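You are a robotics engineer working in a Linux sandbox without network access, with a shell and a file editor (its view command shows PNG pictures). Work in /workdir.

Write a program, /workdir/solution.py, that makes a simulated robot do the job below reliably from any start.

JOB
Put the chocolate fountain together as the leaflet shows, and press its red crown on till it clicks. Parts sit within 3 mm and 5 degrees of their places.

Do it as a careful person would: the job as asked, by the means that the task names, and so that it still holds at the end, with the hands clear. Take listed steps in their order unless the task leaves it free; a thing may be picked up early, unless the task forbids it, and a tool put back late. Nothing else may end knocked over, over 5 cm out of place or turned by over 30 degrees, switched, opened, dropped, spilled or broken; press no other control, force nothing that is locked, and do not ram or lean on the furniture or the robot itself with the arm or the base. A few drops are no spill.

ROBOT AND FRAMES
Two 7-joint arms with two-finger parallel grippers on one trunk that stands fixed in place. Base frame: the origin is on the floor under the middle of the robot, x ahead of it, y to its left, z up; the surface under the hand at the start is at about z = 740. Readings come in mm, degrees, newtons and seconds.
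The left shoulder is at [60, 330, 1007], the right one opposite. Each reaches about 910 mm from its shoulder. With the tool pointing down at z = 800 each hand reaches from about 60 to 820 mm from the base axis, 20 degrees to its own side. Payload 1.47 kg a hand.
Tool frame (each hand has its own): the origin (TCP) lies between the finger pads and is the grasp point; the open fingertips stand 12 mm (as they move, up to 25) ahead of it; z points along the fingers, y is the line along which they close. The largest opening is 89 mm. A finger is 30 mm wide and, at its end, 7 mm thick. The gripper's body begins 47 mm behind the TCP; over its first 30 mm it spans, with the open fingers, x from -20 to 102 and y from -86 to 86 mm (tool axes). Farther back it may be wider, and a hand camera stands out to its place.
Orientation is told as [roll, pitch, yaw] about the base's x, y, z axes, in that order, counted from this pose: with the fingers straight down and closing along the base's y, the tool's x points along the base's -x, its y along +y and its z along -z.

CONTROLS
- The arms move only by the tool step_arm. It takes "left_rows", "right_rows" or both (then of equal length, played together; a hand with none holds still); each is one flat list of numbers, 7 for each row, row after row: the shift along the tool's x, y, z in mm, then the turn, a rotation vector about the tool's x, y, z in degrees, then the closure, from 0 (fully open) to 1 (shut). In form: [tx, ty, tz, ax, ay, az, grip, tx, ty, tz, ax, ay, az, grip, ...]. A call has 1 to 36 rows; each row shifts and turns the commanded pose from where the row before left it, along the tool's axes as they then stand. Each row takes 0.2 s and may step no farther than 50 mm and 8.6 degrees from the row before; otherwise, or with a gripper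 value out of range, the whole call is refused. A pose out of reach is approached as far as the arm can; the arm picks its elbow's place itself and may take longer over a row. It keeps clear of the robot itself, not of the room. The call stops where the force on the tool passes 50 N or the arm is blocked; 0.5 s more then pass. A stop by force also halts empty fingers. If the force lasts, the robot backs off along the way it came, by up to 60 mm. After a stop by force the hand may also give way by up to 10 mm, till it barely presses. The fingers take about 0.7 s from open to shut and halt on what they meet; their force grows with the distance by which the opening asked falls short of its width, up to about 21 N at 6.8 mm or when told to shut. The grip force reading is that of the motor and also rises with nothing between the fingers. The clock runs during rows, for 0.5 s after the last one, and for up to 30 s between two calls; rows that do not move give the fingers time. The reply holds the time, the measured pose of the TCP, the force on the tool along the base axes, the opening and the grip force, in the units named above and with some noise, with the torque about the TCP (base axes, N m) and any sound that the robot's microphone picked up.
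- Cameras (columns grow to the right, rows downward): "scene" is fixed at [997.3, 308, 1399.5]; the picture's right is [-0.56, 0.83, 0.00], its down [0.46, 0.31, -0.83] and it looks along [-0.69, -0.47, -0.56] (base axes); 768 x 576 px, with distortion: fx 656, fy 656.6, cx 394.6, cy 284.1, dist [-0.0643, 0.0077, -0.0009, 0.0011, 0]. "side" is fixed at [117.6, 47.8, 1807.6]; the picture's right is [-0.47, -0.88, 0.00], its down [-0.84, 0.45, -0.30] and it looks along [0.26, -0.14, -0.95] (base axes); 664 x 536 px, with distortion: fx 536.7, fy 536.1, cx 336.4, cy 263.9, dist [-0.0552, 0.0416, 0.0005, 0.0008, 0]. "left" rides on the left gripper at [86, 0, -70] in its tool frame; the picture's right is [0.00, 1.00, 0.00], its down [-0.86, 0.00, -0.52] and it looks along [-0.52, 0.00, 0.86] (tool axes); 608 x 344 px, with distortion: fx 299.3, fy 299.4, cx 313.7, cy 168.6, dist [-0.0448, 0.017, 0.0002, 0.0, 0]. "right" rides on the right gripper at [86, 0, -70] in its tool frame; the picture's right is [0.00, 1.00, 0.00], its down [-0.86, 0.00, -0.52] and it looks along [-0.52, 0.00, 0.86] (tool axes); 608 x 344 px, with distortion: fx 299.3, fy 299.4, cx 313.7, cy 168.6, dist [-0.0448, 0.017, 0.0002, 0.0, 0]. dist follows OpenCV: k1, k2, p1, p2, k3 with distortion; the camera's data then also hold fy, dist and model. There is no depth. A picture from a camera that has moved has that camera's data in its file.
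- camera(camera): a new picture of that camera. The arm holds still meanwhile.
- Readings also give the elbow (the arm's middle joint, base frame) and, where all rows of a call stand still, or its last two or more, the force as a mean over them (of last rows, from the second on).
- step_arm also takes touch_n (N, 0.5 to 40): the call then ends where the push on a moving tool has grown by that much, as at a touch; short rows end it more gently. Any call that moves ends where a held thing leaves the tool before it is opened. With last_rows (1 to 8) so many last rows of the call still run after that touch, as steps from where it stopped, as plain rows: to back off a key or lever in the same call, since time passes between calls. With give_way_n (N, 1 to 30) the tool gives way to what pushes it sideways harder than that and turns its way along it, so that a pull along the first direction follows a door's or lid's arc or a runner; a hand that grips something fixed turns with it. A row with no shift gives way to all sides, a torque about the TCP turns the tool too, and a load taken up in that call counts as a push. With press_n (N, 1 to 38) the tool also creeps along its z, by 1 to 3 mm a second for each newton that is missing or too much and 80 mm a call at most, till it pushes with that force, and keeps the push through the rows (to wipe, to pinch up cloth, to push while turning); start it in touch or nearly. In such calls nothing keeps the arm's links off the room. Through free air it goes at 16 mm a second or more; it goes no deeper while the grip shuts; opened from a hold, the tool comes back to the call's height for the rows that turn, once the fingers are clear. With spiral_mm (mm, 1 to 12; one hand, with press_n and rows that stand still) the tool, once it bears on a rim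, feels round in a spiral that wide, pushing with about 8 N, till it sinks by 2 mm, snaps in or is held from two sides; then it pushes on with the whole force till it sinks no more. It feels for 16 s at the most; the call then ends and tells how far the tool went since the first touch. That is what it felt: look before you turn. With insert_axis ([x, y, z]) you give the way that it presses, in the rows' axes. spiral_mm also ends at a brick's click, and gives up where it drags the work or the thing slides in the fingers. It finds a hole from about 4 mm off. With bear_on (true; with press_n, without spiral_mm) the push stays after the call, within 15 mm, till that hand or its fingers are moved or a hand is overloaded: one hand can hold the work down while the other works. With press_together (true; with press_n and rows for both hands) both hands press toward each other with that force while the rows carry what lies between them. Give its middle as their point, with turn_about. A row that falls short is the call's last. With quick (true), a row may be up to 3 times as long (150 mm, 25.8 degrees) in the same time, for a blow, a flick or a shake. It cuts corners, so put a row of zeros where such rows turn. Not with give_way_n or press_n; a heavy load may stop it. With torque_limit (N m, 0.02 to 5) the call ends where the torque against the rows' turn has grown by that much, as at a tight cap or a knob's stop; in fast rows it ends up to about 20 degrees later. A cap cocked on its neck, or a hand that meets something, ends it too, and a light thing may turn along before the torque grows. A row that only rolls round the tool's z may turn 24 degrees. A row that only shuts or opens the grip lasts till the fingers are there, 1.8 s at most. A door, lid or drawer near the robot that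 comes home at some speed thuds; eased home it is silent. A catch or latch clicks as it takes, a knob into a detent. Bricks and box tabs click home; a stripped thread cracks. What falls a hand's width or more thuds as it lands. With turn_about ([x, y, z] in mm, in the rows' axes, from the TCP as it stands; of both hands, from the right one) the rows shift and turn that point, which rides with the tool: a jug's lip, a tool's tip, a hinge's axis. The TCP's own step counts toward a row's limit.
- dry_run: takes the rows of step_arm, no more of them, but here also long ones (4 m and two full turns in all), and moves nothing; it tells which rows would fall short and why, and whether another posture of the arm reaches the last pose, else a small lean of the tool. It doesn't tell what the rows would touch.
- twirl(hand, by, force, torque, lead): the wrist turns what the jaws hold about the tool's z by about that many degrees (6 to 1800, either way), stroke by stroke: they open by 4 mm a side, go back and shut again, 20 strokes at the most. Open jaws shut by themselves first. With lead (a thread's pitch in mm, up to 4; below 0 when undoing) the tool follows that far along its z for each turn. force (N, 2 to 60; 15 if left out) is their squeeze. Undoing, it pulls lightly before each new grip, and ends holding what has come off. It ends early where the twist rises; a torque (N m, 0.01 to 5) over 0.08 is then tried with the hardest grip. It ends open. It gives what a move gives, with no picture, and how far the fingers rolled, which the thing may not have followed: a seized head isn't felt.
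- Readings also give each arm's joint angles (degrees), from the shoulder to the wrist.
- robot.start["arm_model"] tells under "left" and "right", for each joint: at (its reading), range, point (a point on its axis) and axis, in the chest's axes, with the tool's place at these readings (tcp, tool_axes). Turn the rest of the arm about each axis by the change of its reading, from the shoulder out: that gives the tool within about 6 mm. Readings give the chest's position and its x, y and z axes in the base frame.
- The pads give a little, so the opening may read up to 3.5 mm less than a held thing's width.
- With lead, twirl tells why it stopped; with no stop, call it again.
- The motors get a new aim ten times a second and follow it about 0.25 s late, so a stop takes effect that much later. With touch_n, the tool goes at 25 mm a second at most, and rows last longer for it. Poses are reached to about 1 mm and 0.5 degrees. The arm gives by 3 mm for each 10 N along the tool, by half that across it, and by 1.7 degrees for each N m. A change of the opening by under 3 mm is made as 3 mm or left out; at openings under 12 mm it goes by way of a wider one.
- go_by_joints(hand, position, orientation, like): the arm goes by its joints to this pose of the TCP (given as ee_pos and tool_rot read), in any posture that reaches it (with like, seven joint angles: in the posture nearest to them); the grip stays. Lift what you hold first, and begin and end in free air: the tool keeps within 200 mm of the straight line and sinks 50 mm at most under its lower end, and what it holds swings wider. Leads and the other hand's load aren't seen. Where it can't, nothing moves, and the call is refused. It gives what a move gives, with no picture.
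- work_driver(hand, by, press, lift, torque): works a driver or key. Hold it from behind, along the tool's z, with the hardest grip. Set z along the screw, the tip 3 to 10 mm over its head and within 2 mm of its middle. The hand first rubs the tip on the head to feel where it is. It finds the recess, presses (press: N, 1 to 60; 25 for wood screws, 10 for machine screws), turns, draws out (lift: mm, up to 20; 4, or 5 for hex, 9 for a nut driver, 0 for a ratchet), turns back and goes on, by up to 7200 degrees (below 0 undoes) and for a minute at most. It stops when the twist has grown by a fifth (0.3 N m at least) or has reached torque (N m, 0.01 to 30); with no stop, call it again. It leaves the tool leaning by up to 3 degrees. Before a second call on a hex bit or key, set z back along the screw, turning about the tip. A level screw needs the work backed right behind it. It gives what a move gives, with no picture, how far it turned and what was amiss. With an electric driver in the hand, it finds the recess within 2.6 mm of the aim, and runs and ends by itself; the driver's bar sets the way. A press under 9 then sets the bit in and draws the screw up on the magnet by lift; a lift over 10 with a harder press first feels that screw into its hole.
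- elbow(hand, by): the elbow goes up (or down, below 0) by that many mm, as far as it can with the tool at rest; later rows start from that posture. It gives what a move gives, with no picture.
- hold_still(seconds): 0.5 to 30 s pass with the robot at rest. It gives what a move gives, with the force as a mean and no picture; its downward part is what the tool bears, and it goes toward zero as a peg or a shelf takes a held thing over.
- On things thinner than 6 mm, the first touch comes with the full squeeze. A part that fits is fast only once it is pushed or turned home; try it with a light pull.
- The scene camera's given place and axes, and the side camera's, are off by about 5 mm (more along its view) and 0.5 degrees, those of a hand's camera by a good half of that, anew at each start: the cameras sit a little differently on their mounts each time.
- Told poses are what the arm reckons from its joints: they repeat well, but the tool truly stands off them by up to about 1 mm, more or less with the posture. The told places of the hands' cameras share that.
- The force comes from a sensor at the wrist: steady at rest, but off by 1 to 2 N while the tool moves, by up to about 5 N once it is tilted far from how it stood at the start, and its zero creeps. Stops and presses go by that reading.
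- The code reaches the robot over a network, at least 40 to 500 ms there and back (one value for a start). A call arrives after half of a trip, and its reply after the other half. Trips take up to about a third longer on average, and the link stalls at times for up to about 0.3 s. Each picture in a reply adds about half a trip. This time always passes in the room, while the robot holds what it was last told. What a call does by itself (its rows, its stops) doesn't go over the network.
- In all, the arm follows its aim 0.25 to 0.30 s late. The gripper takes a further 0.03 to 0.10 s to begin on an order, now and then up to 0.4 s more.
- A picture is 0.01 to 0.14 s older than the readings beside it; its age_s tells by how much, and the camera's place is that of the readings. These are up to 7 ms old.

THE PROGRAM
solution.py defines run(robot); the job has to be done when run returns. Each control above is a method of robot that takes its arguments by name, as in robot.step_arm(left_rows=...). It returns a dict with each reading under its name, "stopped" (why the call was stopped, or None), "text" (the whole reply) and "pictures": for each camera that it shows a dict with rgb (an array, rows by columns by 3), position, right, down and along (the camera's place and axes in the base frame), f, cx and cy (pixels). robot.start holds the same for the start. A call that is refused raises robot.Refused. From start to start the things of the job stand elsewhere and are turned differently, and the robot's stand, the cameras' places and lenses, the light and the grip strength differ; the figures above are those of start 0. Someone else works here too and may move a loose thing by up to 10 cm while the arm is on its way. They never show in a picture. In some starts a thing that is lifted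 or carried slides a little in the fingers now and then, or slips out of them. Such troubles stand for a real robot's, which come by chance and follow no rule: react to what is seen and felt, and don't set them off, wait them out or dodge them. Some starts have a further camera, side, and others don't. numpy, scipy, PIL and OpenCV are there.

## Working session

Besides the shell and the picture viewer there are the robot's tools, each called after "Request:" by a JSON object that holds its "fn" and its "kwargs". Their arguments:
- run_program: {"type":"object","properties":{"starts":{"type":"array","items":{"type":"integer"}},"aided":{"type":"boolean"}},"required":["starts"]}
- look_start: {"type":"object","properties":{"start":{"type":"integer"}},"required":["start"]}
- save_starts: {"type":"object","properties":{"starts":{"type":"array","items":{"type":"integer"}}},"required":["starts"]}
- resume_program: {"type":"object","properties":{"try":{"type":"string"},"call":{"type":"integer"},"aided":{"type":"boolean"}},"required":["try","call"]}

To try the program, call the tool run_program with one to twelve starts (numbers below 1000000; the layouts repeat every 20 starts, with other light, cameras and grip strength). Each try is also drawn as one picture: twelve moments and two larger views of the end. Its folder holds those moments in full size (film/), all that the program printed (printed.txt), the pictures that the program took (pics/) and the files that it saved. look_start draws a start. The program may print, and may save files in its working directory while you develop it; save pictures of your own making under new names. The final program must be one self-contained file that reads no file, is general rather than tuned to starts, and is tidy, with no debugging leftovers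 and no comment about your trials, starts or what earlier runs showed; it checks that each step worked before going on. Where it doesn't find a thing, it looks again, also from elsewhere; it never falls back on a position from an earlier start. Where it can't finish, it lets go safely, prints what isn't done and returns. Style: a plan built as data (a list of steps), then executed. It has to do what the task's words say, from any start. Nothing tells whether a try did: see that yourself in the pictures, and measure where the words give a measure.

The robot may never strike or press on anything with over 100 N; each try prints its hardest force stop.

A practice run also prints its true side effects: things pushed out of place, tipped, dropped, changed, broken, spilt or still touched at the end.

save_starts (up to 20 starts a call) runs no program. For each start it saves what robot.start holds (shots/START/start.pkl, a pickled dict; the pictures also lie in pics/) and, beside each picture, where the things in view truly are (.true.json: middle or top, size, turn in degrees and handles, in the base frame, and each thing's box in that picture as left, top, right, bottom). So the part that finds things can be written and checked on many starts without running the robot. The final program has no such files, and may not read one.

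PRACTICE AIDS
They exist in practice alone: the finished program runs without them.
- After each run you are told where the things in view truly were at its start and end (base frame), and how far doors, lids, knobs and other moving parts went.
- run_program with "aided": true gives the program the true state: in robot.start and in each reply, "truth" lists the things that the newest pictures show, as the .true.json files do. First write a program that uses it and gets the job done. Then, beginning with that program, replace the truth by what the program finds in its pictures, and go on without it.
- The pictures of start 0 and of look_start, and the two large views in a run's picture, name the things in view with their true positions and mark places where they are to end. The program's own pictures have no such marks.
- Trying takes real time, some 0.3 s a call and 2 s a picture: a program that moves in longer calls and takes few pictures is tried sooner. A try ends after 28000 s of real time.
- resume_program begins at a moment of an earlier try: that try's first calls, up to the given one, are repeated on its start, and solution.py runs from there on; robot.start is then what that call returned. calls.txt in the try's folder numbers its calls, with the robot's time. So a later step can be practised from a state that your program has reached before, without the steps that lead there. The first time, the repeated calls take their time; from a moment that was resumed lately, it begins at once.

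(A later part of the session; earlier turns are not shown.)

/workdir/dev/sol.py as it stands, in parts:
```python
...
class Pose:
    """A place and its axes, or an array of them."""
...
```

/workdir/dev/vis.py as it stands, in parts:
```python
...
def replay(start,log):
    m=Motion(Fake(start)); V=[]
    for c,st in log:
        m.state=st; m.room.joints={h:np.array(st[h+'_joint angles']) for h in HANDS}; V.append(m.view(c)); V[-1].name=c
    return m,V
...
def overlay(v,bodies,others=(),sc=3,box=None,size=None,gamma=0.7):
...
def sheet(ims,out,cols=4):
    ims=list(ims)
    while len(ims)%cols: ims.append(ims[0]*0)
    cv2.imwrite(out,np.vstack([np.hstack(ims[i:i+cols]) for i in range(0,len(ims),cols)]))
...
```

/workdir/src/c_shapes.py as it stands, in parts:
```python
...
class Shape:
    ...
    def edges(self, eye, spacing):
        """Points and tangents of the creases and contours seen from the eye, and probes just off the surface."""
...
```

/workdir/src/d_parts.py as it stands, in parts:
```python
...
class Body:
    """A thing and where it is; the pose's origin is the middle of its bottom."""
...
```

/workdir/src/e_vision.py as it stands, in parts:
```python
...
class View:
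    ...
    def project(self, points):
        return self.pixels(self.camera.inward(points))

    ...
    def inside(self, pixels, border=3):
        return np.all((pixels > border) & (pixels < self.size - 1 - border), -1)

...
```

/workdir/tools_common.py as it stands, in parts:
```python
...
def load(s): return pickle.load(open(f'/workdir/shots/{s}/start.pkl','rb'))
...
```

```bash
cd /workdir; cat src/g_plan.py src/h_motion.py src/i_sight.py
```

```text
# -------------------------------------------------------------------------------------------------------- plan

@dataclass(frozen=True)
class Grasp:
    tilt: float
    cost: float = 0.0
    short: float = 0.0


@dataclass(frozen=True)
class Step:
    part: str
    entry: float
    seat: float
    width: float
    floor: float
    grasps: tuple

    def held(self, grasp):
        """The part's pose in the tool's frame."""
        sine, cosine = np.sin(np.radians(grasp.tilt)), np.cos(np.radians(grasp.tilt))
        up, ahead = np.array([-sine, 0, -cosine]), np.array([-cosine, 0, sine])
        corner = np.array([PAD_HALF_WIDTH, 0, fingertip(self.width)])
        inset = PAD_HALF_WIDTH * (1 - grasp.tilt / 45) ** 2
        return Pose(corner + inset * ahead - self.floor * up, np.array([ahead, np.cross(up, ahead), up]).T)

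    @property
    def opening(self):
        return min(self.width + 26, FULL_OPENING)


ANY_TILT = (Grasp(0), Grasp(15, 25), Grasp(30, 50), Grasp(45, 90))
PLAN = [
    Step("basin", 99, 62, 25, 7, ANY_TILT[:3]),
    Step("auger", 99, 84, 23.5, 114, ANY_TILT),
    Step("tower", 238, 66, 33.4, 130, ANY_TILT),
    Step("large tier", 238, 107, 53.6, 23, (Grasp(45), Grasp(0, 200, 42), Grasp(20, 220, 40))),
    Step("middle tier", 238, 143, 48, 20, (Grasp(0, 0, 8), Grasp(15, 25, 7), Grasp(30, 40), Grasp(45, 80))),
    Step("small tier", 238, 178, 43.5, 17, ANY_TILT),
    Step("crown", 238, 214, 55.5, 14, ANY_TILT),
    Step("guide", 244, 230, 15.6, 18, ANY_TILT),
]


# ------------------------------------------------------------------------------------------------------ motion

BEARINGS = np.arange(0.0, 360.0, 15.0)


class Setback(Exception):
    """Something that didn't work, and can be tried afresh."""


class Motion:
    """The robot's readings, moves and pictures."""

    def __init__(self, robot):
        self.robot, self.state, self.room = robot, dict(robot.start), Room(robot.start)
        self.closure = {hand: float(np.clip(1 - self.opening(hand) / FULL_OPENING, 0, 1)) for hand in HANDS}
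        self.mounts = dict.fromkeys(HANDS, ORIGIN)
        self.load = dict.fromkeys(HANDS)
        self.clicks = 0

    def call(self, control, **arguments):
        """Runs a control; returns why it was stopped, if it was."""
        reply = getattr(self.robot, control)(**arguments)
        self.state.update(reply)
        self.room.joints = {hand: np.array(self.state[f"{hand}_joint angles"]) for hand in HANDS}
        self.clicks += bool(re.search(r"heard:.*(snap|click)", reply["text"]))
        return reply["stopped"]

    def tool(self, hand):
        R = Rotation.from_euler("xyz", self.state[f"{hand}_tool_rot"], degrees=True).as_matrix()
        return Pose(np.array(self.state[f"{hand}_ee_pos"], float), R @ TOOL_DOWN)

    def opening(self, hand):
        return self.state[f"{hand}_gripper_width"]

    def force(self, hand):
        return np.array(self.state[f"{hand}_contact_force"], float)

    def view(self, camera):
        """The newest picture of a camera."""
        picture, arms = self.state["pictures"][camera], [self.room.arm_balls(hand) for hand in HANDS if hand != camera]
        if camera in HANDS:
            return View(picture, arms, camera, self.tool(camera).p, self.opening(camera), self.mounts)
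        return View(picture, arms)

    def look(self, camera):
        self.call("camera", camera=camera)
        return self.view(camera)

    def play(self, hand, rows, **options):
        flat = [float(number) for row in rows for number in (*row, self.closure[hand])]
        return self.call("step_arm", **{f"{hand}_rows": flat}, **options)

    def grip(self, hand, opening):
        self.closure[hand] = float(np.clip(1 - opening / FULL_OPENING, 0, 1))
        self.play(hand, np.zeros((2, 6)))

    def move(self, hand, goal, stride=20.0, **options):
        """Moves the tool on a straight line."""
        way = self.tool(hand).inverse() @ goal
        twist = turn_vector(way.R)
        count = int(np.clip(max(length(way.p) / stride, length(twist) / 5) + 1, 1, 36))
        shifts = way.p @ turn(np.outer(np.arange(count), twist / count)) / count
        return self.play(hand, np.hstack([shifts, np.tile(twist / count, (count, 1))]), **options)

    def tool_balls(self, hand):
        balls, load = hand_balls(self.opening(hand)), self.load[hand]
        if load is None:
            return balls
        carried = load.shape.balls()
        return np.vstack([balls, np.column_stack([load.pose.outward(carried[:, :3]), carried[:, 3]])])

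    def travel(self, hand, choices, goals):
        """Goes by the joints to one of the goals, in the best posture that can be reached; returns which goal."""
        arm, load = self.room.arms[hand], self.load[hand]
        for _, which, postures in choices[:3] + choices[3:60:8]:
            way = self.room.route(hand, postures[0], self.tool_balls(hand), load and load.pose.axis)
            if way is None:
                continue
            stops = []
            for start, end in zip([self.room.joints[hand]] + way, way):
                stops += list(np.linspace(start, end, int(np.abs(end - start).max() / 60) + 2)[1:])
            try:
                for joints in stops:
                    pose = goals[which] if joints is stops[-1] else arm.tool(joints)
                    angles = Rotation.from_matrix(pose.R @ TOOL_DOWN).as_euler("xyz", degrees=True)
                    stopped = self.call("go_by_joints", hand=hand, position=pose.p.tolist(),
                                        orientation=angles.tolist(), like=joints.tolist())
                    if stopped:
                        raise Setback(f"the {hand} arm was {stopped}")
            except self.robot.Refused:
                continue
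            return which
        raise Setback(f"the {hand} arm finds no free way")

    def look_at(self, hand, point, distance, bearing=None, tilt=0.0, avoid=None):
        """Takes a picture of a point from about that distance, bearing and tilt of the tool."""
        bearings, tilts, distances = grid(BEARINGS, [0, 15, 30, 45], [distance, 1.2 * distance]).T
        R = about_vertical(bearings) @ turn(np.outer(tilts, [0, -1, 0])) @ TOOL_DOWN
        goals = Pose(point - R @ CAMERA.p - distances[:, None] * (R @ CAMERA.axis), R)
        costs = np.abs(tilts - tilt) + 100 * (distances / distance - 1)
        if bearing is not None:
            costs += np.abs((bearings - bearing + 180) % 360 - 180)
        self.travel(hand, self.room.postures(hand, [goals], self.tool_balls(hand), (), costs, 20, avoid), goals)
        return self.look(hand)


# ------------------------------------------------------------------------------------------------------ finding

FOUND = 0.27
LEVEL = [20, 20, 0, 0, 0, 0]
SURVEY = [(480, 260, 90, 440), (480, 230, 0, 460), (500, 60, -90, 440)]
LOOSE_PARTS = ["base", "basin", "large tier", "middle tier", "small tier", "crown", "guide", "tower", "auger"]


def find_wall(views):
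    """The wall's y, from where the table's wood ends on the right; None if that isn't in sight."""
    ys, xs = np.arange(-900, -330, 2.0), np.arange(300, 900, 10.0)
    points, evidence = grid(ys, xs, [TABLE_Z])[:, [1, 0, 2]], np.zeros(len(ys))
    for view in views:
        wood, seen = (layer.reshape(len(ys), -1) for layer in view.sample(view.colour["wood"], points))
        step = ndimage.convolve1d(wood, np.repeat([1, -1], 15) / 15, axis=0)
        evidence += np.sum(step * ndimage.minimum_filter1d(seen, 30, axis=0), 1)
    return ys[evidence.argmax()] - WALL_GAP if evidence.max() > 12 else None


def stances(name, spot):
    """The ways in which a thing may stand at a spot; each is a list of bodies."""
    standing = upright(*spot[:2])
    if name == "leaflet":
        return [[Body(name, Pose(standing.p, R))] for R in about_vertical(span(21, 3.0))]
    if name == "auger":
        return [[Body(name, Pose(standing.p + SHAPES["peg"].bulk[0, 2] * UP, R)), Body("peg", standing)]
                for R in about_vertical(np.arange(0.0, 360.0, 72.0))]
    return [[Body(name, standing)]]


def freedom(bodies, spreads):
    """Lets the bodies move as one; a screw may also turn about its axis."""
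    spin = 30 if bodies[0].shape is SHAPES["auger"] else 3 if bodies[0].shape is SHAPES["leaflet"] else 0
    return bodies, Pose(bodies[0].pose.p, np.eye(3)), np.add(spreads, [0, 0, 0, 0, 0, spin])


class Sight(Motion):
    """Finds the things and keeps track of them."""

    def __init__(self, robot):
        super().__init__(robot)
        self.bodies, self.stack = self.room.bodies, []

    def others(self, bodies):
        names = {body.name for body in bodies}
        return [body for name, body in self.bodies.items() if name not in names]

    def search(self, views, choices, reach, slack=0.0):
        """The choice of bodies, shifted within reach, that best matches the views, and its score."""
        nearest = min(length(view.camera.p - choices[0][0].middle) / view.focal[0] for view in views)
        step = np.clip(2.7 * nearest, 1.0, 5.0) * (2 if choices[0][0].name == "leaflet" else 1)
        others = self.others(choices[0])
        results = [seek(views, bodies, others, reach, step, slack) for bodies in choices]
        best = max(range(len(choices)), key=lambda k: results[k][1])
        return [Body(body.name, body.pose.shifted(results[best][0])) for body in choices[best]], results[best][1]

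    def survey(self):
        """Finds the wall and all things on the table, and how each hand's camera sits on its mount."""
        room = self.room
        first = [self.view(camera) for camera in self.state["pictures"]]
        room.wall, room.floor = find_wall(first) or room.wall, TABLE_Z + 250
        middle = room.wall + WALL_GAP + TABLE_WIDTH / 2
        views = [self.look_at(hand, np.array([x, middle + arm.side * y, TABLE_Z]), distance, arm.side * bearing)
                 for hand, arm in room.arms.items() for x, y, bearing, distance in SURVEY]
        room.wall = find_wall(views) or room.wall
        for name in ["leaflet"] + LOOSE_PARTS:
            spot, reach = ((800, middle), (160, 260)) if name == "leaflet" else ((560, middle), (350, 450))
            bodies, score = self.search(views + first * (name == "leaflet"), stances(name, spot), reach, slack=8)
            self.note("survey", name, bodies[0].pose.p, score)
            if score > FOUND - 0.07:
                self.bodies.update({body.name: body for body in bodies})
        self.calibrate(views, (9, 7, 5, 4, 3, 2))
        room.floor = TABLE_Z
        base = self.bodies["base"]
        for hand, arm in room.arms.items():
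            views += [self.look_at(hand, base.middle, 230, arm.side * 20),
                      self.look_at(hand, base.middle, 250, -arm.side * 90, 30)]
            self.look_at(hand, base.middle + 90 * UP, 380, -arm.side * 80, 30)
        self.calibrate(views, (9, 7, 5, 4, 3, 2, 2, 1.5, 1.5))
        self.stack = [base]

    def calibrate(self, views, reaches):
        bodies = list(self.bodies.values())
        sightings = [(view, body) for view in views for body in bodies if view.match([body], bodies)[1][0] > 0.3]
        leaflet = [body for body in bodies if body.name == "leaflet"]
        parts = [freedom([body], LEVEL) for body in bodies if body not in leaflet]
        fit([pair for pair in sightings if pair[1] not in leaflet], parts, leaflet, views, HANDS, reaches)
        fit([pair for pair in sightings if pair[1] in leaflet], [freedom([body], LEVEL) for body in leaflet],
            bodies, reaches=(8, 6, 4, 3))

    def confirm(self, views, bodies, reach=10):
        """Corrects where the bodies stand, if the views show them within reach of there."""
        moved, score = self.search(views, [bodies], (reach, reach))
        others = self.others(bodies)
        fit([(view, body) for view in views for body in moved], [freedom(moved, [3, 3, 0, 0, 0, 0])], others)
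        matches = np.array([view.match(moved, others) for view in views])[..., 0]
        score = matches[:, 0] @ matches[:, 1] / (matches[:, 1].sum() + 0.1)
        self.note("confirm", bodies[0].name, moved[0].pose.p, score, matches[:, 1])
        if score < FOUND:
            return False
        for body, found in zip(bodies, moved):
            body.pose = found.pose
        return True

    def find_again(self, hand, name, spot):
        """Looks for a part that isn't where it was, from farther and farther off."""
        self.bodies.pop(name, None)
        views = []
        for bearing, reach in ((None, 150), (0, 200), (90, 300), (-90, 450)):
            try:
                views.append(self.look_at(hand, np.array([*spot[:2], TABLE_Z]), 400, bearing))
            except Setback:
                continue
            bodies, score = self.search(views, stances(name, spot), (reach, reach))
            self.note("again", name, bodies[0].pose.p, score)
            if score > FOUND + 0.05 and self.confirm(views, bodies):
                self.bodies.update({body.name: body for body in bodies})
                return
        raise Setback(f"the {name} can't be found")
```

```bash
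cd /workdir; cat src/j_work.py dev/dbg.py dev/s2.py dev/mk2.sh dev/ed.py dev/vis.py
```

```text
# ---------------------------------------------------------------------------------------------------- assembling

HOVER = 100.0
LIFT = 70.0
ABOVE = 22.0


def other_hand(hand):
    return HANDS[1 - HANDS.index(hand)]


class Assembler(Sight):
    """Carries out the steps of the plan."""

    def note(self, *words):
        pass

    def on_axis(self, height):
        return np.array([*self.stack[0].pose.p[:2], TABLE_Z + height])

    @staticmethod
    def tools_for(held, point):
        """The tool's poses, one for each bearing, that bring the held part upright to the point."""
        return Pose(np.tile(point, (len(BEARINGS), 1)), about_vertical(BEARINGS)) @ held.inverse()

    def picking(self, hand, step, grasp, avoid=None):
        grips = self.tools_for(step.held(grasp), self.bodies[step.part].pose.p)
        track = [grips.shifted(-HOVER * grips.axis), grips, grips.shifted(LIFT * UP)]
        return self.room.postures(hand, track, hand_balls(step.opening), [step.part, "peg"], avoid=avoid), track[0]

    def placing(self, hand, step, grasp, held, avoid=None):
        track = [self.tools_for(held, self.on_axis(height)) for height in (step.entry + ABOVE, step.seat + grasp.short)]
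        ignore = [step.part] + [body.name for body in self.stack]
        return self.room.postures(hand, track, hand_balls(step.opening), ignore, avoid=avoid), track[0]

    def choose(self, step):
        """The hand and grasp that suit both ends of the way best, and the arm's postures there."""
        best, across = (np.inf,), self.bodies[step.part].pose.p[1] - self.stack[0].pose.p[1]
        for grasp in step.grasps:
            for hand, arm in self.room.arms.items():
                cost = grasp.cost + max(-arm.side * across, 0) / 8
                picks = self.picking(hand, step, grasp, [])[0] if cost < best[0] else []
                places = self.placing(hand, step, grasp, step.held(grasp), [])[0] if picks else []
                if places and cost + picks[0][0] + places[0][0] < best[0]:
                    best = cost + picks[0][0] + places[0][0], hand, grasp, np.vstack([picks[0][2], places[0][2]])
        if len(best) == 1:
            raise Setback(f"no hand can bring the {step.part} to the fountain")
        return best[1:]

    def stand_by(self, hand, avoid):
        """Puts the idle hand where it sees the fountain and is out of the other's way."""
        room, point = self.room, self.on_axis(140)
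        sight = (self.tool(hand) @ CAMERA).inward(point)
        clear = room.gaps(hand, room.joints[hand][None], self.tool_balls(hand), avoid=avoid)[0]
        if clear.min() < 10 or length(sight[:2]) > 0.25 * sight[2] or not 300 < sight[2] < 520:
            avoid = np.vstack([avoid, room.joints[other_hand(hand)]])
            self.look_at(hand, point, 380, -room.arms[hand].side * 80, 30, avoid)

    def pick(self, hand, step, grasp):
        body, held = self.bodies[step.part], step.held(grasp)
        self.grip(hand, step.opening)
        which = self.travel(hand, *self.picking(hand, step, grasp))
        for back, options in ((25, {}), (0, {"stride": 5, "touch_n": 5}), (None, None)):
            if not self.confirm([self.look(hand)], [body]):
                self.move(hand, self.tool(hand).shifted(LIFT * UP))
                self.find_again(hand, step.part, body.pose.p)
                raise Setback(f"the {step.part} isn't where it was")
            goal = self.tools_for(held, body.pose.p)[which]
            if back is not None and self.move(hand, goal.shifted(-back * goal.axis), **options):
                raise Setback(f"the hand met something on its way to the {step.part}")
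        self.note("at grip", goal.p - self.tool(hand).p)
        if length(goal.p - self.tool(hand).p) > 1.2:
            self.move(hand, goal, 3, touch_n=5)
        self.grip(hand, 0)
        self.note("closed", self.opening(hand), self.force(hand))
        if abs(self.opening(hand) - step.width) > 3.5:
            raise Setback(f"the fingers didn't get the {step.part}")
        pose = self.tool(hand).inverse() @ self.bodies.pop(step.part).pose
        self.load[hand] = Body(step.part, Pose(pose.p * [1, 0, 1], pose.R))
        self.move(hand, self.tool(hand).shifted(LIFT * UP), 8)
        self.check_held(hand, step)
        self.see_load(hand, [self.look(hand)])

    def check_held(self, hand, step):
        if abs(self.opening(hand) - step.width) > 5:
            raise Setback(f"the {step.part} has left the fingers")

    def see_load(self, hand, views, stack=()):
        """Measures how the part sits in the fingers, and where the stack stands; the first view is the hand's own."""
        load, tool = self.load[hand], views[0].tool
        pads = tool.shifted(10 * tool.axis)
        slides = grid(span(8, 1.0), [0], span(8, 1.0)) @ tool.R.T
        best = (-np.inf,)
        for pivot in span(15, 3.0):
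            pose = pads @ Pose(np.zeros(3), turn([0, pivot, 0])) @ pads.inverse() @ tool @ load.pose
            score = views[0].match([Body(load.name, pose)], (), slides)[0] - 0.01 * length(slides) - 0.005 * abs(pivot)
            best = max(best, (score.max(), pose.shifted(slides[score.argmax()])), key=lambda pair: pair[0])
        body = Body(load.name, best[1])
        freedoms = [([body], pads, [2, 0.15, 2, 0.3, 3, 0.3])] + [freedom(stack, [1, 1, 0, 0, 0, 0])] if stack else \
            [([body], pads, [2, 0.15, 2, 0.3, 3, 0.3])]
        fit([(view, seen) for view in views for seen in (body, *stack)], freedoms, self.others(stack), views[1:])
        self.note("load", load.name, best[0], (tool.inverse() @ body.pose).p - load.pose.p, body.pose.lean,
                  [view.offset for view in views[1:]])
        load.pose = tool.inverse() @ body.pose

    def carry(self, hand, step, grasp):
        load = self.load[hand]
        self.travel(hand, *self.placing(hand, step, grasp, load.pose))
        self.check_held(hand, step)
        views = [self.look(hand), self.look(other_hand(hand))]
        self.see_load(hand, views[:1])
        self.bodies[step.part] = Body(step.part, views[0].tool @ load.pose)
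        found = self.confirm(views[1:], self.stack, 6)
        del self.bodies[step.part]
        self.see_load(hand, views, self.stack)
        self.note("stack", self.stack[0].pose.p, found)

    def bring(self, hand, point, **options):
        """Moves the held part's bottom to the point, upright."""
        tool, held = self.tool(hand), self.load[hand].pose
        R = aligning(tool.R @ held.axis, UP) @ tool.R
        return self.move(hand, Pose(point - R @ held.p, R), **options)

    def bottom(self, hand):
        return (self.tool(hand) @ self.load[hand].pose).p

    def lower(self, hand, step, grasp):
        depth = step.seat + grasp.short
        self.bring(hand, self.on_axis(step.entry + 8), stride=5)
        for _ in range(12):
            height = self.bottom(hand)[2] - TABLE_Z
            stopped = self.bring(hand, self.on_axis(max(height - 35, depth - 3)), stride=5, touch_n=5)
            self.check_held(hand, step)
            left = self.bottom(hand)[2] - TABLE_Z - depth
            self.note("lower", self.bottom(hand) - self.on_axis(depth), bool(stopped), self.force(hand))
            if left < 1.5:
                return
            if stopped:
                down = self.tool(hand).R.T @ -UP
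                self.play(hand, np.zeros((3, 6)), press_n=7, give_way_n=1.5, insert_axis=down.tolist())
                self.note("press", self.bottom(hand) - self.on_axis(depth), self.force(hand), self.clicks)
        raise Setback(f"the {step.part} won't go down")

    def release(self, hand, step):
        load = self.load[hand]
        body = Body(step.part, Pose(self.on_axis(step.seat), (self.tool(hand) @ load.pose).R))
        body.pose.R = aligning(body.pose.axis, UP) @ body.pose.R
        self.grip(hand, step.opening)
        self.load[hand] = None
        tool = self.tool(hand)
        rise = max(step.entry + ABOVE - (tool @ load.pose).p[2] + TABLE_Z, 50) if step.floor < 100 else 70
        self.move(hand, tool.shifted(rise * UP), 12)
        self.bodies[step.part] = body
        self.stack.append(body)
        views = [self.look(hand), self.look(other_hand(hand))]
        self.note("seated", step.part, [view.match([body], self.others([body])) for view in views])

    def add(self, step):
        hand, grasp, postures = self.choose(step)
        self.note("choose", step.part, hand, grasp)
        self.stand_by(other_hand(hand), postures)
        self.pick(hand, step, grasp)
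        self.carry(hand, step, grasp)
        self.lower(hand, step, grasp)
        self.release(hand, step)

# ---- development wrapper
import pickle, traceback
np.set_printoptions(precision=1, suppress=True, linewidth=200)
NAMES={'fountain base':'base','fountain basin':'basin','fountain auger':'auger','fountain tower':'tower','large fountain tier':'large tier','middle fountain tier':'middle tier','small fountain tier':'small tier','auger guide':'guide','fountain crown':'crown','drying peg':'peg','fountain leaflet':'leaflet'}
class Debug(Assembler):
    def __init__(self, robot):
        self.n=0; self.log=[]; self.truth={}; self.marks=[]
        super().__init__(robot); self.keep(robot.start)
        for c in robot.start['pictures']: self.log.append((c,self.small(c,robot.start)))
    def small(self,c,st):
        d={k:v for k,v in st.items() if k not in('pictures','text')}; d['pictures']={c:st['pictures'][c]}; d['n']=self.n; return d
    def keep(self,st):
        for t in st.get('truth') or []: self.truth[NAMES.get(t['name'],t['name'])]=t
    def call(self,control,**a):
        r=super().call(control,**a); self.n+=1
        if control=='camera': self.keep(self.state); self.log.append((a['camera'],self.small(a['camera'],self.state)))
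        if r and 'as much as was asked' not in r: print(self.n,control,'STOP',r[:150])
        h=re.search(r'heard:.*',self.state['text'])
        if h: print(self.n,h.group(0))
        return r
    def note(self,*w):
        def f(x):
            if isinstance(x,(float,np.floating)): return f'{x:.2f}'
            if isinstance(x,np.ndarray): return '['+' '.join(f'{v:.2f}' if abs(v)<1 else f'{v:.1f}' for v in x.ravel())+']'
            if isinstance(x,(list,tuple)): return '('+' '.join(map(f,x))+')'
            return str(x)
        s=' '.join(map(f,w))
        t=self.truth.get(w[1]) if len(w)>1 and isinstance(w[1],str) else None
        if t and w[0] in('survey','confirm','again'): s+=' err '+f(w[2][:2]-t['centre'][:2])
        if t and w[0] in('seated',): s+=f" TRUE {t['centre'][:2]} {t['foot_top_z'][0]-740} tilt {t['tilt']}"
        print(self.n,f"{self.state['clock']:.0f}s",s)
        self.marks.append((len(self.log),w[0],{n:b.pose for n,b in self.bodies.items()},{h:b and (b.name,b.pose) for h,b in self.load.items()},dict(self.mounts)))
    def save(self):
        P=lambda p:(p.p,p.R)
        pickle.dump((self.log,[(i,w,{n:P(p) for n,p in B.items()},{h:b and (b[0],P(b[1])) for h,b in Ld.items()},{h:P(p) for h,p in M.items()}) for i,w,B,Ld,M in self.marks]),open('log.pkl','wb'))
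def run(robot):
    a=Debug(robot)
    try:
        a.survey()
        for n,b in a.bodies.items(): a.note('survey',n,b.pose.p)
        a.note('mounts',[(p.p,turn_vector(p.R)) for p in a.mounts.values()],a.room.wall)
        for step in PLAN:
            for k in range(3):
                try: a.add(step); break
                except Setback as e:
                    print('SETBACK',e)
                    if any(a.load.values()): raise
    except Exception: print(traceback.format_exc()[-600:])
    a.save()
#!/bin/bash
cd /workdir; cat src/*.py > dev/sol.py; cat dev/sol.py "$@" > solution.py
def sub(f,a,b,n=1):
    f='/workdir/src/'+f; s=open(f).read(); assert a in s,(f,a); open(f,'w').write(s.replace(a,b) if n==0 else s.replace(a,b,n))
import sys; sys.path.insert(0,'/workdir/dev'); sys.path.insert(0,'/workdir')
from sol import *
import sol, pickle, json, glob, time
np.set_printoptions(precision=2,suppress=True,linewidth=170)
NAMES={'fountain base':'base','fountain basin':'basin','fountain auger':'auger','fountain tower':'tower','large fountain tier':'large tier','middle fountain tier':'middle tier','small fountain tier':'small tier','auger guide':'guide','fountain crown':'crown','drying peg':'peg'}
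LEAF={3:(832,-175,-80),8:(888,-199,-94),11:(850,-174,-100)}
def L(f): return pickle.load(open(f+'.pkl','rb'))
def truebodies(T):
    B={NAMES[n]:Body(NAMES[n],Pose(np.array([*t['centre'][:2],t['foot_top_z'][0]],float),turn([0,0,t['yaw']]))) for n,t in T.items() if n in NAMES}
    if 'fountain leaflet' in T: t=T['fountain leaflet']; B['leaflet']=Body('leaflet',Pose(np.array([*t['centre'][:2],740.]),turn([0,0,t['yaw']+90])))
    return B
def layout(s):
    from tools_common import truth
    B=truebodies(truth(s%20))
    if s%20 in LEAF: x,y,a=LEAF[s%20]; B['leaflet']=Body('leaflet',Pose(np.array([x,y,740.]),turn([0,0,a+90])))
    if 'peg' not in B: B['peg']=Body('peg',upright(*B['auger'].pose.p[:2]))
    return B
class Fake:
    class Refused(Exception): pass
    def __init__(s,start): s.start=start
def replay(start,log):
    m=Motion(Fake(start)); V=[]
    for c,st in log:
        m.state=st; m.room.joints={h:np.array(st[h+'_joint angles']) for h in HANDS}; V.append(m.view(c)); V[-1].name=c
    return m,V
def surveyed(f):
    log,_=pickle.load(open(f,'rb')); return replay(log[0][1],log)
def overlay(v,bodies,others=(),sc=3,box=None,size=None,gamma=0.7):
    pts=[v.project(v.edges(b,[*bodies,*others],4)[0]) for b in bodies]
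    al=np.vstack(pts) if pts else np.zeros((0,2)); al=al[v.inside(al)]
    if box is None:
        if len(al)==0: al=np.array([[0,0],v.size])
        c=(al.min(0)+al.max(0))/2; h=(al.max(0)-al.min(0)).max()/2+8; box=(c[0]-h,c[1]-h,c[0]+h,c[1]+h)
    if size: sc=size/(box[2]-box[0])
    M=np.array([[sc,0,-box[0]*sc],[0,sc,-box[1]*sc]])
    im=cv2.warpAffine((255*(np.clip(v.rgb,0,255)/255)**gamma).astype(np.uint8)[:,:,::-1],M,(int(round((box[2]-box[0])*sc)),int(round((box[3]-box[1])*sc))),flags=cv2.INTER_CUBIC)
    im=np.ascontiguousarray(im)
    for k,p in enumerate(pts):
        for u in p[v.inside(p)]: cv2.circle(im,tuple(int(x*8) for x in (u-box[:2])*sc),8 if sc>1.5 else 4,[(0,255,0),(255,255,0),(255,0,255),(0,255,255)][k%4],-1,cv2.LINE_AA,3)
    return im
def full(v,bodies,others=(),w=608): return cv2.resize(overlay(v,bodies,others,box=(0,0,*v.size),size=w),(w,w*344//608))
def sheet(ims,out,cols=4):
    ims=list(ims)
    while len(ims)%cols: ims.append(ims[0]*0)
    cv2.imwrite(out,np.vstack([np.hstack(ims[i:i+cols]) for i in range(0,len(ims),cols)]))
def newmounts(): return dict.fromkeys(HANDS,ORIGIN)
def oldview(f,m):
    p=L(f[:-4]); st=p['st']; h=min(HANDS,key=lambda h:abs(np.linalg.norm(p['position']-st[h+'_ee_pos'])-111))
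    v=View(p,[(np.array([[0,0,-5000.]]),np.array([1.]))],h,np.array(st[h+'_ee_pos']),st[h+'_gripper_width'],m); v.name=f; return v
```

```bash
cd /workdir; ls runs/012_start27; cat runs/012_start27/printed.txt; cat tools_common.py
```

```text
calls.txt
film
film.png
log.pkl
pics
printed.txt
solution.py
23 30s survey leaflet [787.3 -160.5 740.0] 0.61 err [-0.72 6.5]
23 30s survey base [422.7 -9.4 740.0] 0.66 err [-1.3 2.6]
23 30s survey basin [370.6 223.1 740.0] 0.66 err [-1.4 -3.9]
23 30s survey large tier [349.8 -172.8 740.0] 0.67 err [-1.2 4.2]
23 30s survey middle tier [359.1 -364.1 740.0] 0.54 err [-0.93 6.9]
23 30s survey small tier [560.0 -190.6 740.0] 0.59 err [-3.0 2.4]
23 30s survey crown [482.9 -324.3 740.0] 0.62 err [0.87 4.7]
23 30s survey guide [606.8 -406.7 740.0] 0.50 err [0.76 5.3]
23 30s survey tower [571.1 104.5 740.0] 0.34 err [-1.9 -0.55]
23 30s survey auger [557.3 218.4 750.0] 0.44 err [-1.7 -1.6]
47 94s survey leaflet [791.1 -169.1 740.0] err [3.1 -2.1]
47 94s survey base [423.8 -12.3 740.0] err [-0.20 -0.31]
47 94s survey basin [373.6 223.8 740.0] err [1.6 -3.2]
47 94s survey large tier [352.0 -176.9 740.0] err [1.0 0.15]
47 94s survey middle tier [361.0 -369.7 740.0] err [1.0 1.3]
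47 94s survey small tier [562.2 -192.4 740.0] err [-0.77 0.56]
47 94s survey crown [482.3 -327.4 740.0] err [0.28 1.6]
47 94s survey guide [605.9 -410.1 740.0] err [-0.10 1.9]
47 94s survey tower [572.2 104.4 740.0] err [-0.81 -0.59]
47 94s survey auger [558.2 218.7 750.0] err [-0.76 -1.3]
47 94s survey peg [558.4 218.8 740.0] err [-0.64 -1.2]
47 94s mounts (([-0.16 2.9 0.86] [-0.35 0.23 -0.03]) ([-2.0 2.3 -0.91] [0.27 0.16 -0.14])) -500.00
47 94s choose basin left Grasp(tilt=0, cost=0.0, short=0.0)
50 100s confirm basin [374.1 225.6 740.0] 0.51 [0.76] err [2.1 -1.4]
52 101s confirm basin [370.3 225.6 740.0] 0.42 [0.81] err [-1.7 -1.4]
54 103s confirm basin [371.2 227.9 740.0] 0.37 [0.72] err [-0.80 0.93]
54 103s at grip [0.90 2.5 -0.41]
56 105s closed 24.80 [-0.40 0.10 -0.10]
58 108s load basin 0.38 [-0.94 -0.37 -0.83] 0.46 ()
62 111s load basin 0.57 [0.30 -0.24 0.05] 0.45 ()
62 111s confirm base [423.6 -12.0 740.0] 0.68 [0.74] err [-0.45 -0.01]
62 111s load basin 0.58 [0.04 -0.01 0.05] 0.54 ([0.59 -0.70 1.2])
62 111s stack [424.4 -11.7 740.0] True
64 116s lower [-0.47 0.53 9.9] False [-0.20 0.20 -1.8]
65 118s lower [-0.42 0.75 0.84] True [-0.20 0.20 -1.7]
69 120s seated basin (([0.34] [0.76]) ([0.61] [0.98])) TRUE [424.0, -13.0] 62.0 tilt 0
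69 120s choose auger left Grasp(tilt=0, cost=0.0, short=0.0)
72 124s confirm auger [549.3 209.4 750.0] -0.10 [0.92] err [-9.7 -10.6]
75 128s again auger [558.2 221.6 750.0] 0.32 err [-0.76 1.6]
75 128s confirm auger [559.2 220.0 750.0] 0.45 [0.92] err [0.23 0.04]
SETBACK the auger isn't where it was
75 128s choose auger left Grasp(tilt=0, cost=0.0, short=0.0)
78 131s confirm auger [550.9 210.6 750.0] -0.04 [0.91] err [-8.1 -9.4]
81 134s again auger [559.2 220.0 750.0] 0.41 err [0.23 0.04]
81 134s confirm auger [559.1 220.0 750.0] 0.50 [0.94] err [0.10 -0.01]
SETBACK the auger isn't where it was
81 134s choose auger left Grasp(tilt=0, cost=0.0, short=0.0)
84 138s confirm auger [550.2 211.2 750.0] 0.02 [0.91] err [-8.8 -8.8]
87 141s again auger [559.1 220.0 750.0] 0.39 err [0.10 -0.01]
87 141s confirm auger [559.2 220.7 750.0] 0.48 [0.93] err [0.19 0.67]
SETBACK the auger isn't where it was
87 141s choose tower left Grasp(tilt=0, cost=0.0, short=0.0)
90 145s confirm tower [572.5 103.2 740.0] 0.55 [0.99] err [-0.55 -1.8]
92 146s confirm tower [572.5 105.0 740.0] 0.39 [1.00] err [-0.48 -0.02]
94 148s confirm tower [572.2 105.3 740.0] 0.35 [1.00] err [-0.75 0.33]
94 148s at grip [-0.05 0.43 0.06]
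95 150s closed 32.90 [-0.50 0.20 -0.20]
97 152s load tower 0.53 [-0.26 -0.24 0.31] 0.21 ()
100 154s load tower 0.72 [-0.22 0.02 0.30] 0.10 ()
100 154s confirm base [424.3 -11.2 740.0] 0.61 [0.81] err [0.31 0.80]
100 154s load tower 0.75 [0.15 0.12 -0.29] 0.19 ([-0.59 1.2 -1.8])
100 154s stack [423.2 -11.9 740.0] True
102 158s lower [-0.01 1.9 145.6] False [-0.30 0.30 -1.9]
103 160s lower [-0.07 -0.19 110.5] False [-0.30 0.40 -2.1]
104 162s lower [0.23 -0.19 75.2] False [-0.30 0.30 -2.0]
105 164s lower [1.2 -0.28 40.2] False [-0.40 0.40 -2.2]
106 166s lower [-0.17 -0.09 4.3] False [-0.30 0.40 -2.2]
107 168s lower [0.21 -0.59 -0.31] False [-1.0 0.20 2.0]
111 171s seated tower (([0.64] [0.91]) ([0.44] [0.92])) TRUE [423.0, -12.0] 66.0 tilt 0
111 171s choose large tier right Grasp(tilt=45, cost=0.0, short=0.0)
117 178s confirm large tier [350.1 -177.2 740.0] 0.72 [0.99] err [-0.89 -0.16]
119 180s confirm large tier [349.7 -176.8 740.0] 0.71 [1.00] err [-1.3 0.22]
121 182s confirm large tier [349.6 -176.9 740.0] 0.58 [1.00] err [-1.4 0.09]
121 182s at grip [-0.73 -1.1 -0.51]
123 185s closed 55.60 [-0.90 -0.60 4.1]
125 187s load large tier 0.57 [0.41 0.49 -1.2] 0.65 ()
129 191s load large tier 0.64 [0.46 -0.26 -0.36] 0.67 ()
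129 191s confirm base [422.8 -12.6 740.0] 0.55 [0.70] err [-1.2 -0.56]
129 191s load large tier 0.72 [-0.08 -0.06 0.10] 0.80 ([-0.18 1.4 0.94])
129 191s stack [423.0 -12.4 740.0] True
131 196s lower [0.13 -0.96 103.6] False [-0.40 -0.60 -0.50]
132 198s lower [0.35 0.42 69.2] False [-0.30 -0.70 -0.10]
133 200s lower [-0.20 -0.18 33.5] False [-0.20 -0.80 -0.50]
134 202s lower [0.26 0.89 1.4] True [-0.30 -0.40 0.40]
138 207s seated large tier (([0.00] [0.00]) ([0.47] [0.74])) TRUE [423.0, -12.0] 108.0 tilt 0
138 207s choose middle tier right Grasp(tilt=0, cost=0, short=8)
141 211s confirm middle tier [359.7 -370.8 740.0] 0.65 [0.99] err [-0.30 0.16]
143 212s confirm middle tier [359.8 -370.5 740.0] 0.67 [1.00] err [-0.21 0.46]
145 214s confirm middle tier [359.8 -370.8 740.0] 0.64 [0.93] err [-0.24 0.15]
145 214s at grip [-1.0 0.45 0.72]
147 217s closed 48.00 [-0.10 -0.30 0.40]
149 219s load middle tier 0.71 [0.05 0.33 -0.31] 0.20 ()
153 223s load middle tier 0.74 [-0.02 0.02 0.02] 0.12 ()
153 223s confirm base [422.9 -12.6 740.0] 0.54 [0.62] err [-1.1 -0.60]
153 223s load middle tier 0.75 [-0.04 -0.02 0.10] 0.19 ([-0.15 1.1 0.56])
153 223s stack [423.0 -12.1 740.0] True
155 227s lower [-0.29 -0.06 59.6] False [0.00 -0.10 0.40]
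156 229s lower [0.39 0.25 24.5] False [-0.10 -0.50 -0.20]
157 231s lower [0.36 -0.48 -3.1] False [-0.30 -0.30 -0.30]
161 234s seated middle tier (([0.67] [0.68]) ([0.47] [0.76])) TRUE [423.0, -12.0] 143.0 tilt 0
161 234s choose small tier right Grasp(tilt=0, cost=0.0, short=0.0)
164 238s confirm small tier [562.2 -193.0 740.0] 0.69 [0.99] err [-0.76 -0.04]
166 240s confirm small tier [562.2 -193.0 740.0] 0.65 [1.00] err [-0.79 -0.04]
168 242s confirm small tier [562.3 -193.4 740.0] 0.63 [1.00] err [-0.67 -0.39]
168 242s at grip [0.83 -0.89 0.70]
170 244s closed 42.00 [0.10 -0.20 0.50]
172 247s load small tier 0.65 [0.01 0.26 -0.39] 0.13 ()
176 250s load small tier 0.71 [0.03 0.04 -0.01] 0.21 ()
176 250s confirm base [422.8 -12.3 740.0] 0.55 [0.52] err [-1.2 -0.29]
176 250s load small tier 0.71 [-0.19 0.01 0.32] 0.23 ([-0.60 1.2 0.64])
176 250s stack [422.2 -11.9 740.0] True
178 254s lower [0.08 0.60 32.5] False [-0.20 -0.50 0.00]
179 256s lower [0.88 -0.70 6.2] True [0.00 -0.30 0.60]
180 257s press [1.1 -0.67 6.2] [-0.60 -1.4 7.6] 0
181 258s lower [1.2 -0.57 6.0] True [-0.40 -0.20 0.50]
182 260s press [1.5 -0.51 5.9] [-0.80 0.30 7.1] 0
183 261s lower [1.7 -0.26 5.7] True [-0.40 -0.20 0.10]
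184 262s press [2.2 -1.1 5.7] [-1.0 -0.50 7.2] 0
185 263s lower [2.2 -0.99 5.7] True [-0.60 -0.60 0.80]
186 264s press [2.6 -1.2 5.6] [-1.4 0.60 7.2] 0
187 265s lower [3.1 -1.3 5.5] True [-0.60 -0.40 0.40]
188 266s press [3.1 -1.3 5.4] [-2.0 0.70 7.6] 0
189 268s lower [3.4 -1.6 5.6] True [-0.90 0.40 1.0]
190 269s press [4.0 -1.9 5.5] [-1.8 1.1 5.5] 0
191 270s lower [4.9 -1.9 5.7] True [-0.70 0.40 1.5]
192 271s press [5.3 -2.4 5.6] [-1.7 1.3 6.3] 0
193 272s lower [5.5 -2.5 5.8] True [-0.90 0.70 2.0]
194 273s press [6.3 -3.1 5.4] [-1.5 1.1 6.2] 0
195 274s lower [5.0 -2.0 5.1] True [-1.0 -0.10 1.4]
196 276s press [4.8 -1.7 4.8] [-2.4 -0.30 6.0] 0
197 277s lower [6.0 -1.8 5.1] True [-1.0 -0.50 1.1]
198 278s press [6.6 -1.9 5.0] [-2.6 -0.80 8.0] 0
199 279s lower [4.7 -1.1 4.5] True [-1.5 -0.60 1.3]
200 280s press [4.6 -0.97 4.5] [-2.9 -0.90 6.3] 0
SETBACK the small tier won't go down
Traceback (most recent call last):
  File "solution.py", line 1225, in run
    try: a.add(step); break
         ~~~~~^^^^^^
  File "solution.py", line 1179, in add
    self.lower(hand, step, grasp)
    ~~~~~~~~~~^^^^^^^^^^^^^^^^^^^
  File "solution.py", line 1157, in lower
    raise Setback(f"the {step.part} won't go down")
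<run_path>.Setback: the small tier won't go down

import pickle, json, numpy as np, cv2
def load(s): return pickle.load(open(f'/workdir/shots/{s}/start.pkl','rb'))
def truth(s):
    T={}
    import glob
    for f in glob.glob(f'/workdir/shots/{s}/pics/*.true.json'):
        for t in json.load(open(f))['things']: T[t['name']]=t
    return T
```

View /workdir/runs/012_start27/film.png

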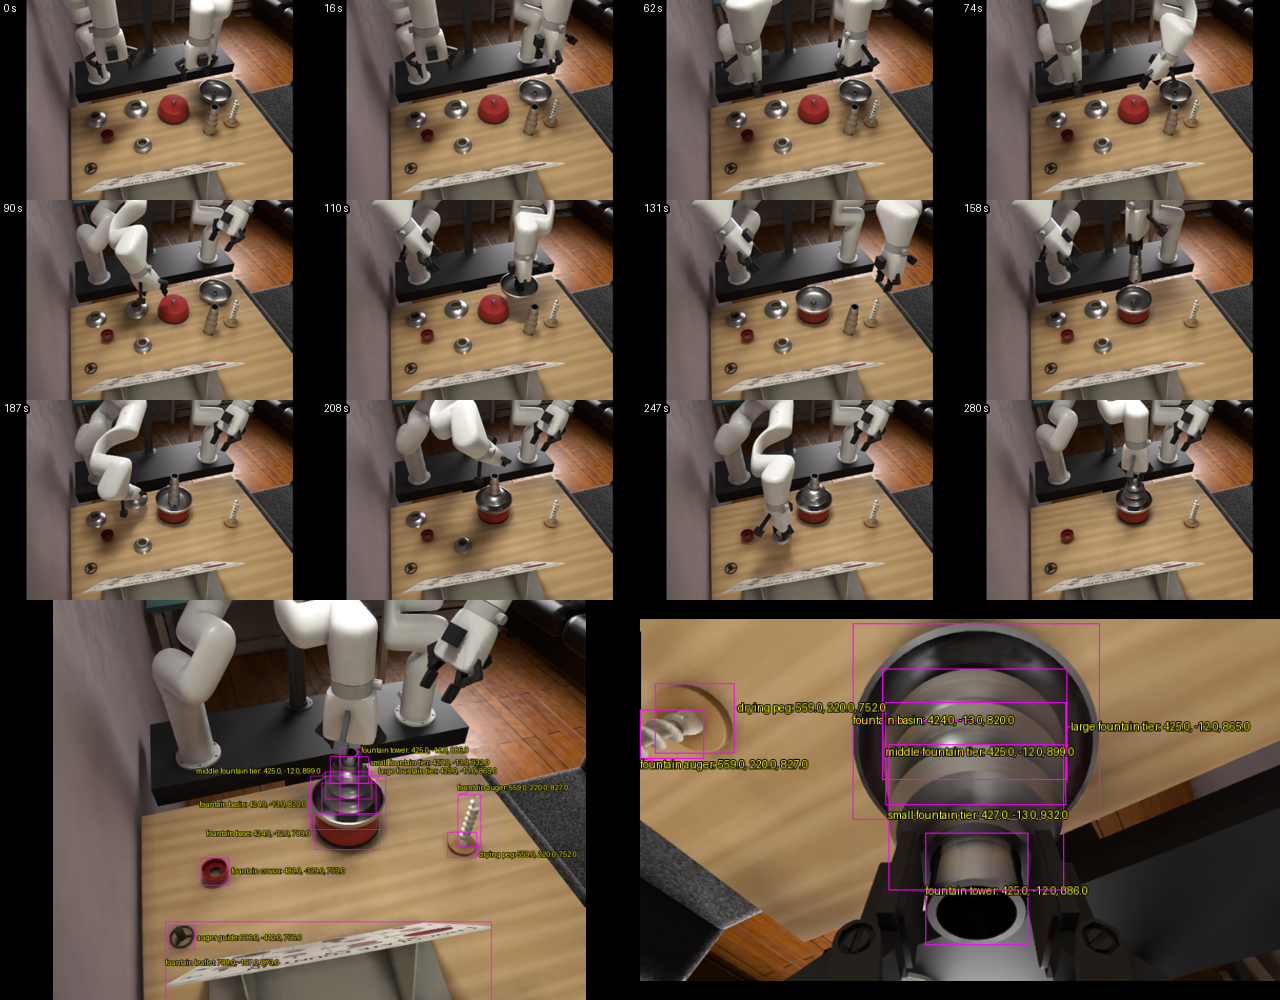

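```bash
cd /workdir; cat > dev/runlog.py <<'E'
from vis import *
def runlog(d):
    log,marks=pickle.load(open(glob.glob(f'/workdir/runs/{d}*/log.pkl')[0],'rb'))
    m,V=replay(log[0][1],log)
    for v,(c,st) in zip(V,log): v.n=st['n']; v.st=st
    P=lambda p:Pose(*p)
    M=[(i,w,{n:Body(n,P(p)) for n,p in B.items()},{h:b and Body(b[0],P(b[1])) for h,b in Ld.items()},{h:P(p) for h,p in Mo.items()}) for i,w,B,Ld,Mo in marks]
    m.mounts.update(M[-1][4])
    return m,V,M
def byn(V,n): return [v for v in V if v.n==n][0]
def at(V,M,n):
    k=[i for i,v in enumerate(V) if v.n==n][0]+1
    return [mk for mk in M if mk[0]>=k][0]
E
cat > /tmp/a.py <<'E'
import sys; sys.path.insert(0,'/workdir/dev')
from runlog import *
m,V,M=runlog('012_start27')
print([(v.n,v.name) for v in V])
ims=[]
for n in (72,75,84):
    v=byn(V,n); B=at(V,M,78)[2]
    ims+=[overlay(v,[B['auger'],B['peg']],size=420), overlay(v,[],size=420,box=None) if 0 else None]
    pts=v.project(v.edges(B['auger'],[],4)[0]); al=np.vstack([pts,v.project(v.edges(B['peg'],[B['auger']],4)[0])]); al=al[v.inside(al)]
    c=(al.min(0)+al.max(0))/2; h=(al.max(0)-al.min(0)).max()/2+8
    ims[-1]=overlay(v,[],size=420,box=(c[0]-h,c[1]-h,c[0]+h,c[1]+h))
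sheet(ims[0::2]+ims[1::2],'/tmp/o.png',3)
E
python /tmp/a.py
```

```text
[(0, 'scene'), (0, 'right'), (0, 'left'), (0, 'side'), (3, 'left'), (6, 'left'), (12, 'left'), (15, 'right'), (18, 'right'), (23, 'right'), (28, 'left'), (33, 'left'), (35, 'left'), (40, 'right'), (45, 'right'), (47, 'right'), (50, 'left'), (52, 'left'), (54, 'left'), (58, 'left'), (61, 'left'), (62, 'right'), (68, 'left'), (69, 'right'), (72, 'left'), (75, 'left'), (78, 'left'), (81, 'left'), (84, 'left'), (87, 'left'), (90, 'left'), (92, 'left'), (94, 'left'), (97, 'left'), (99, 'left'), (100, 'right'), (110, 'left'), (111, 'right'), (113, 'left'), (117, 'right'), (119, 'right'), (121, 'right'), (125, 'right'), (128, 'right'), (129, 'left'), (137, 'right'), (138, 'left'), (141, 'right'), (143, 'right'), (145, 'right'), (149, 'right'), (152, 'right'), (153, 'left'), (160, 'right'), (161, 'left'), (164, 'right'), (166, 'right'), (168, 'right'), (172, 'right'), (175, 'right'), (176, 'left')]
```

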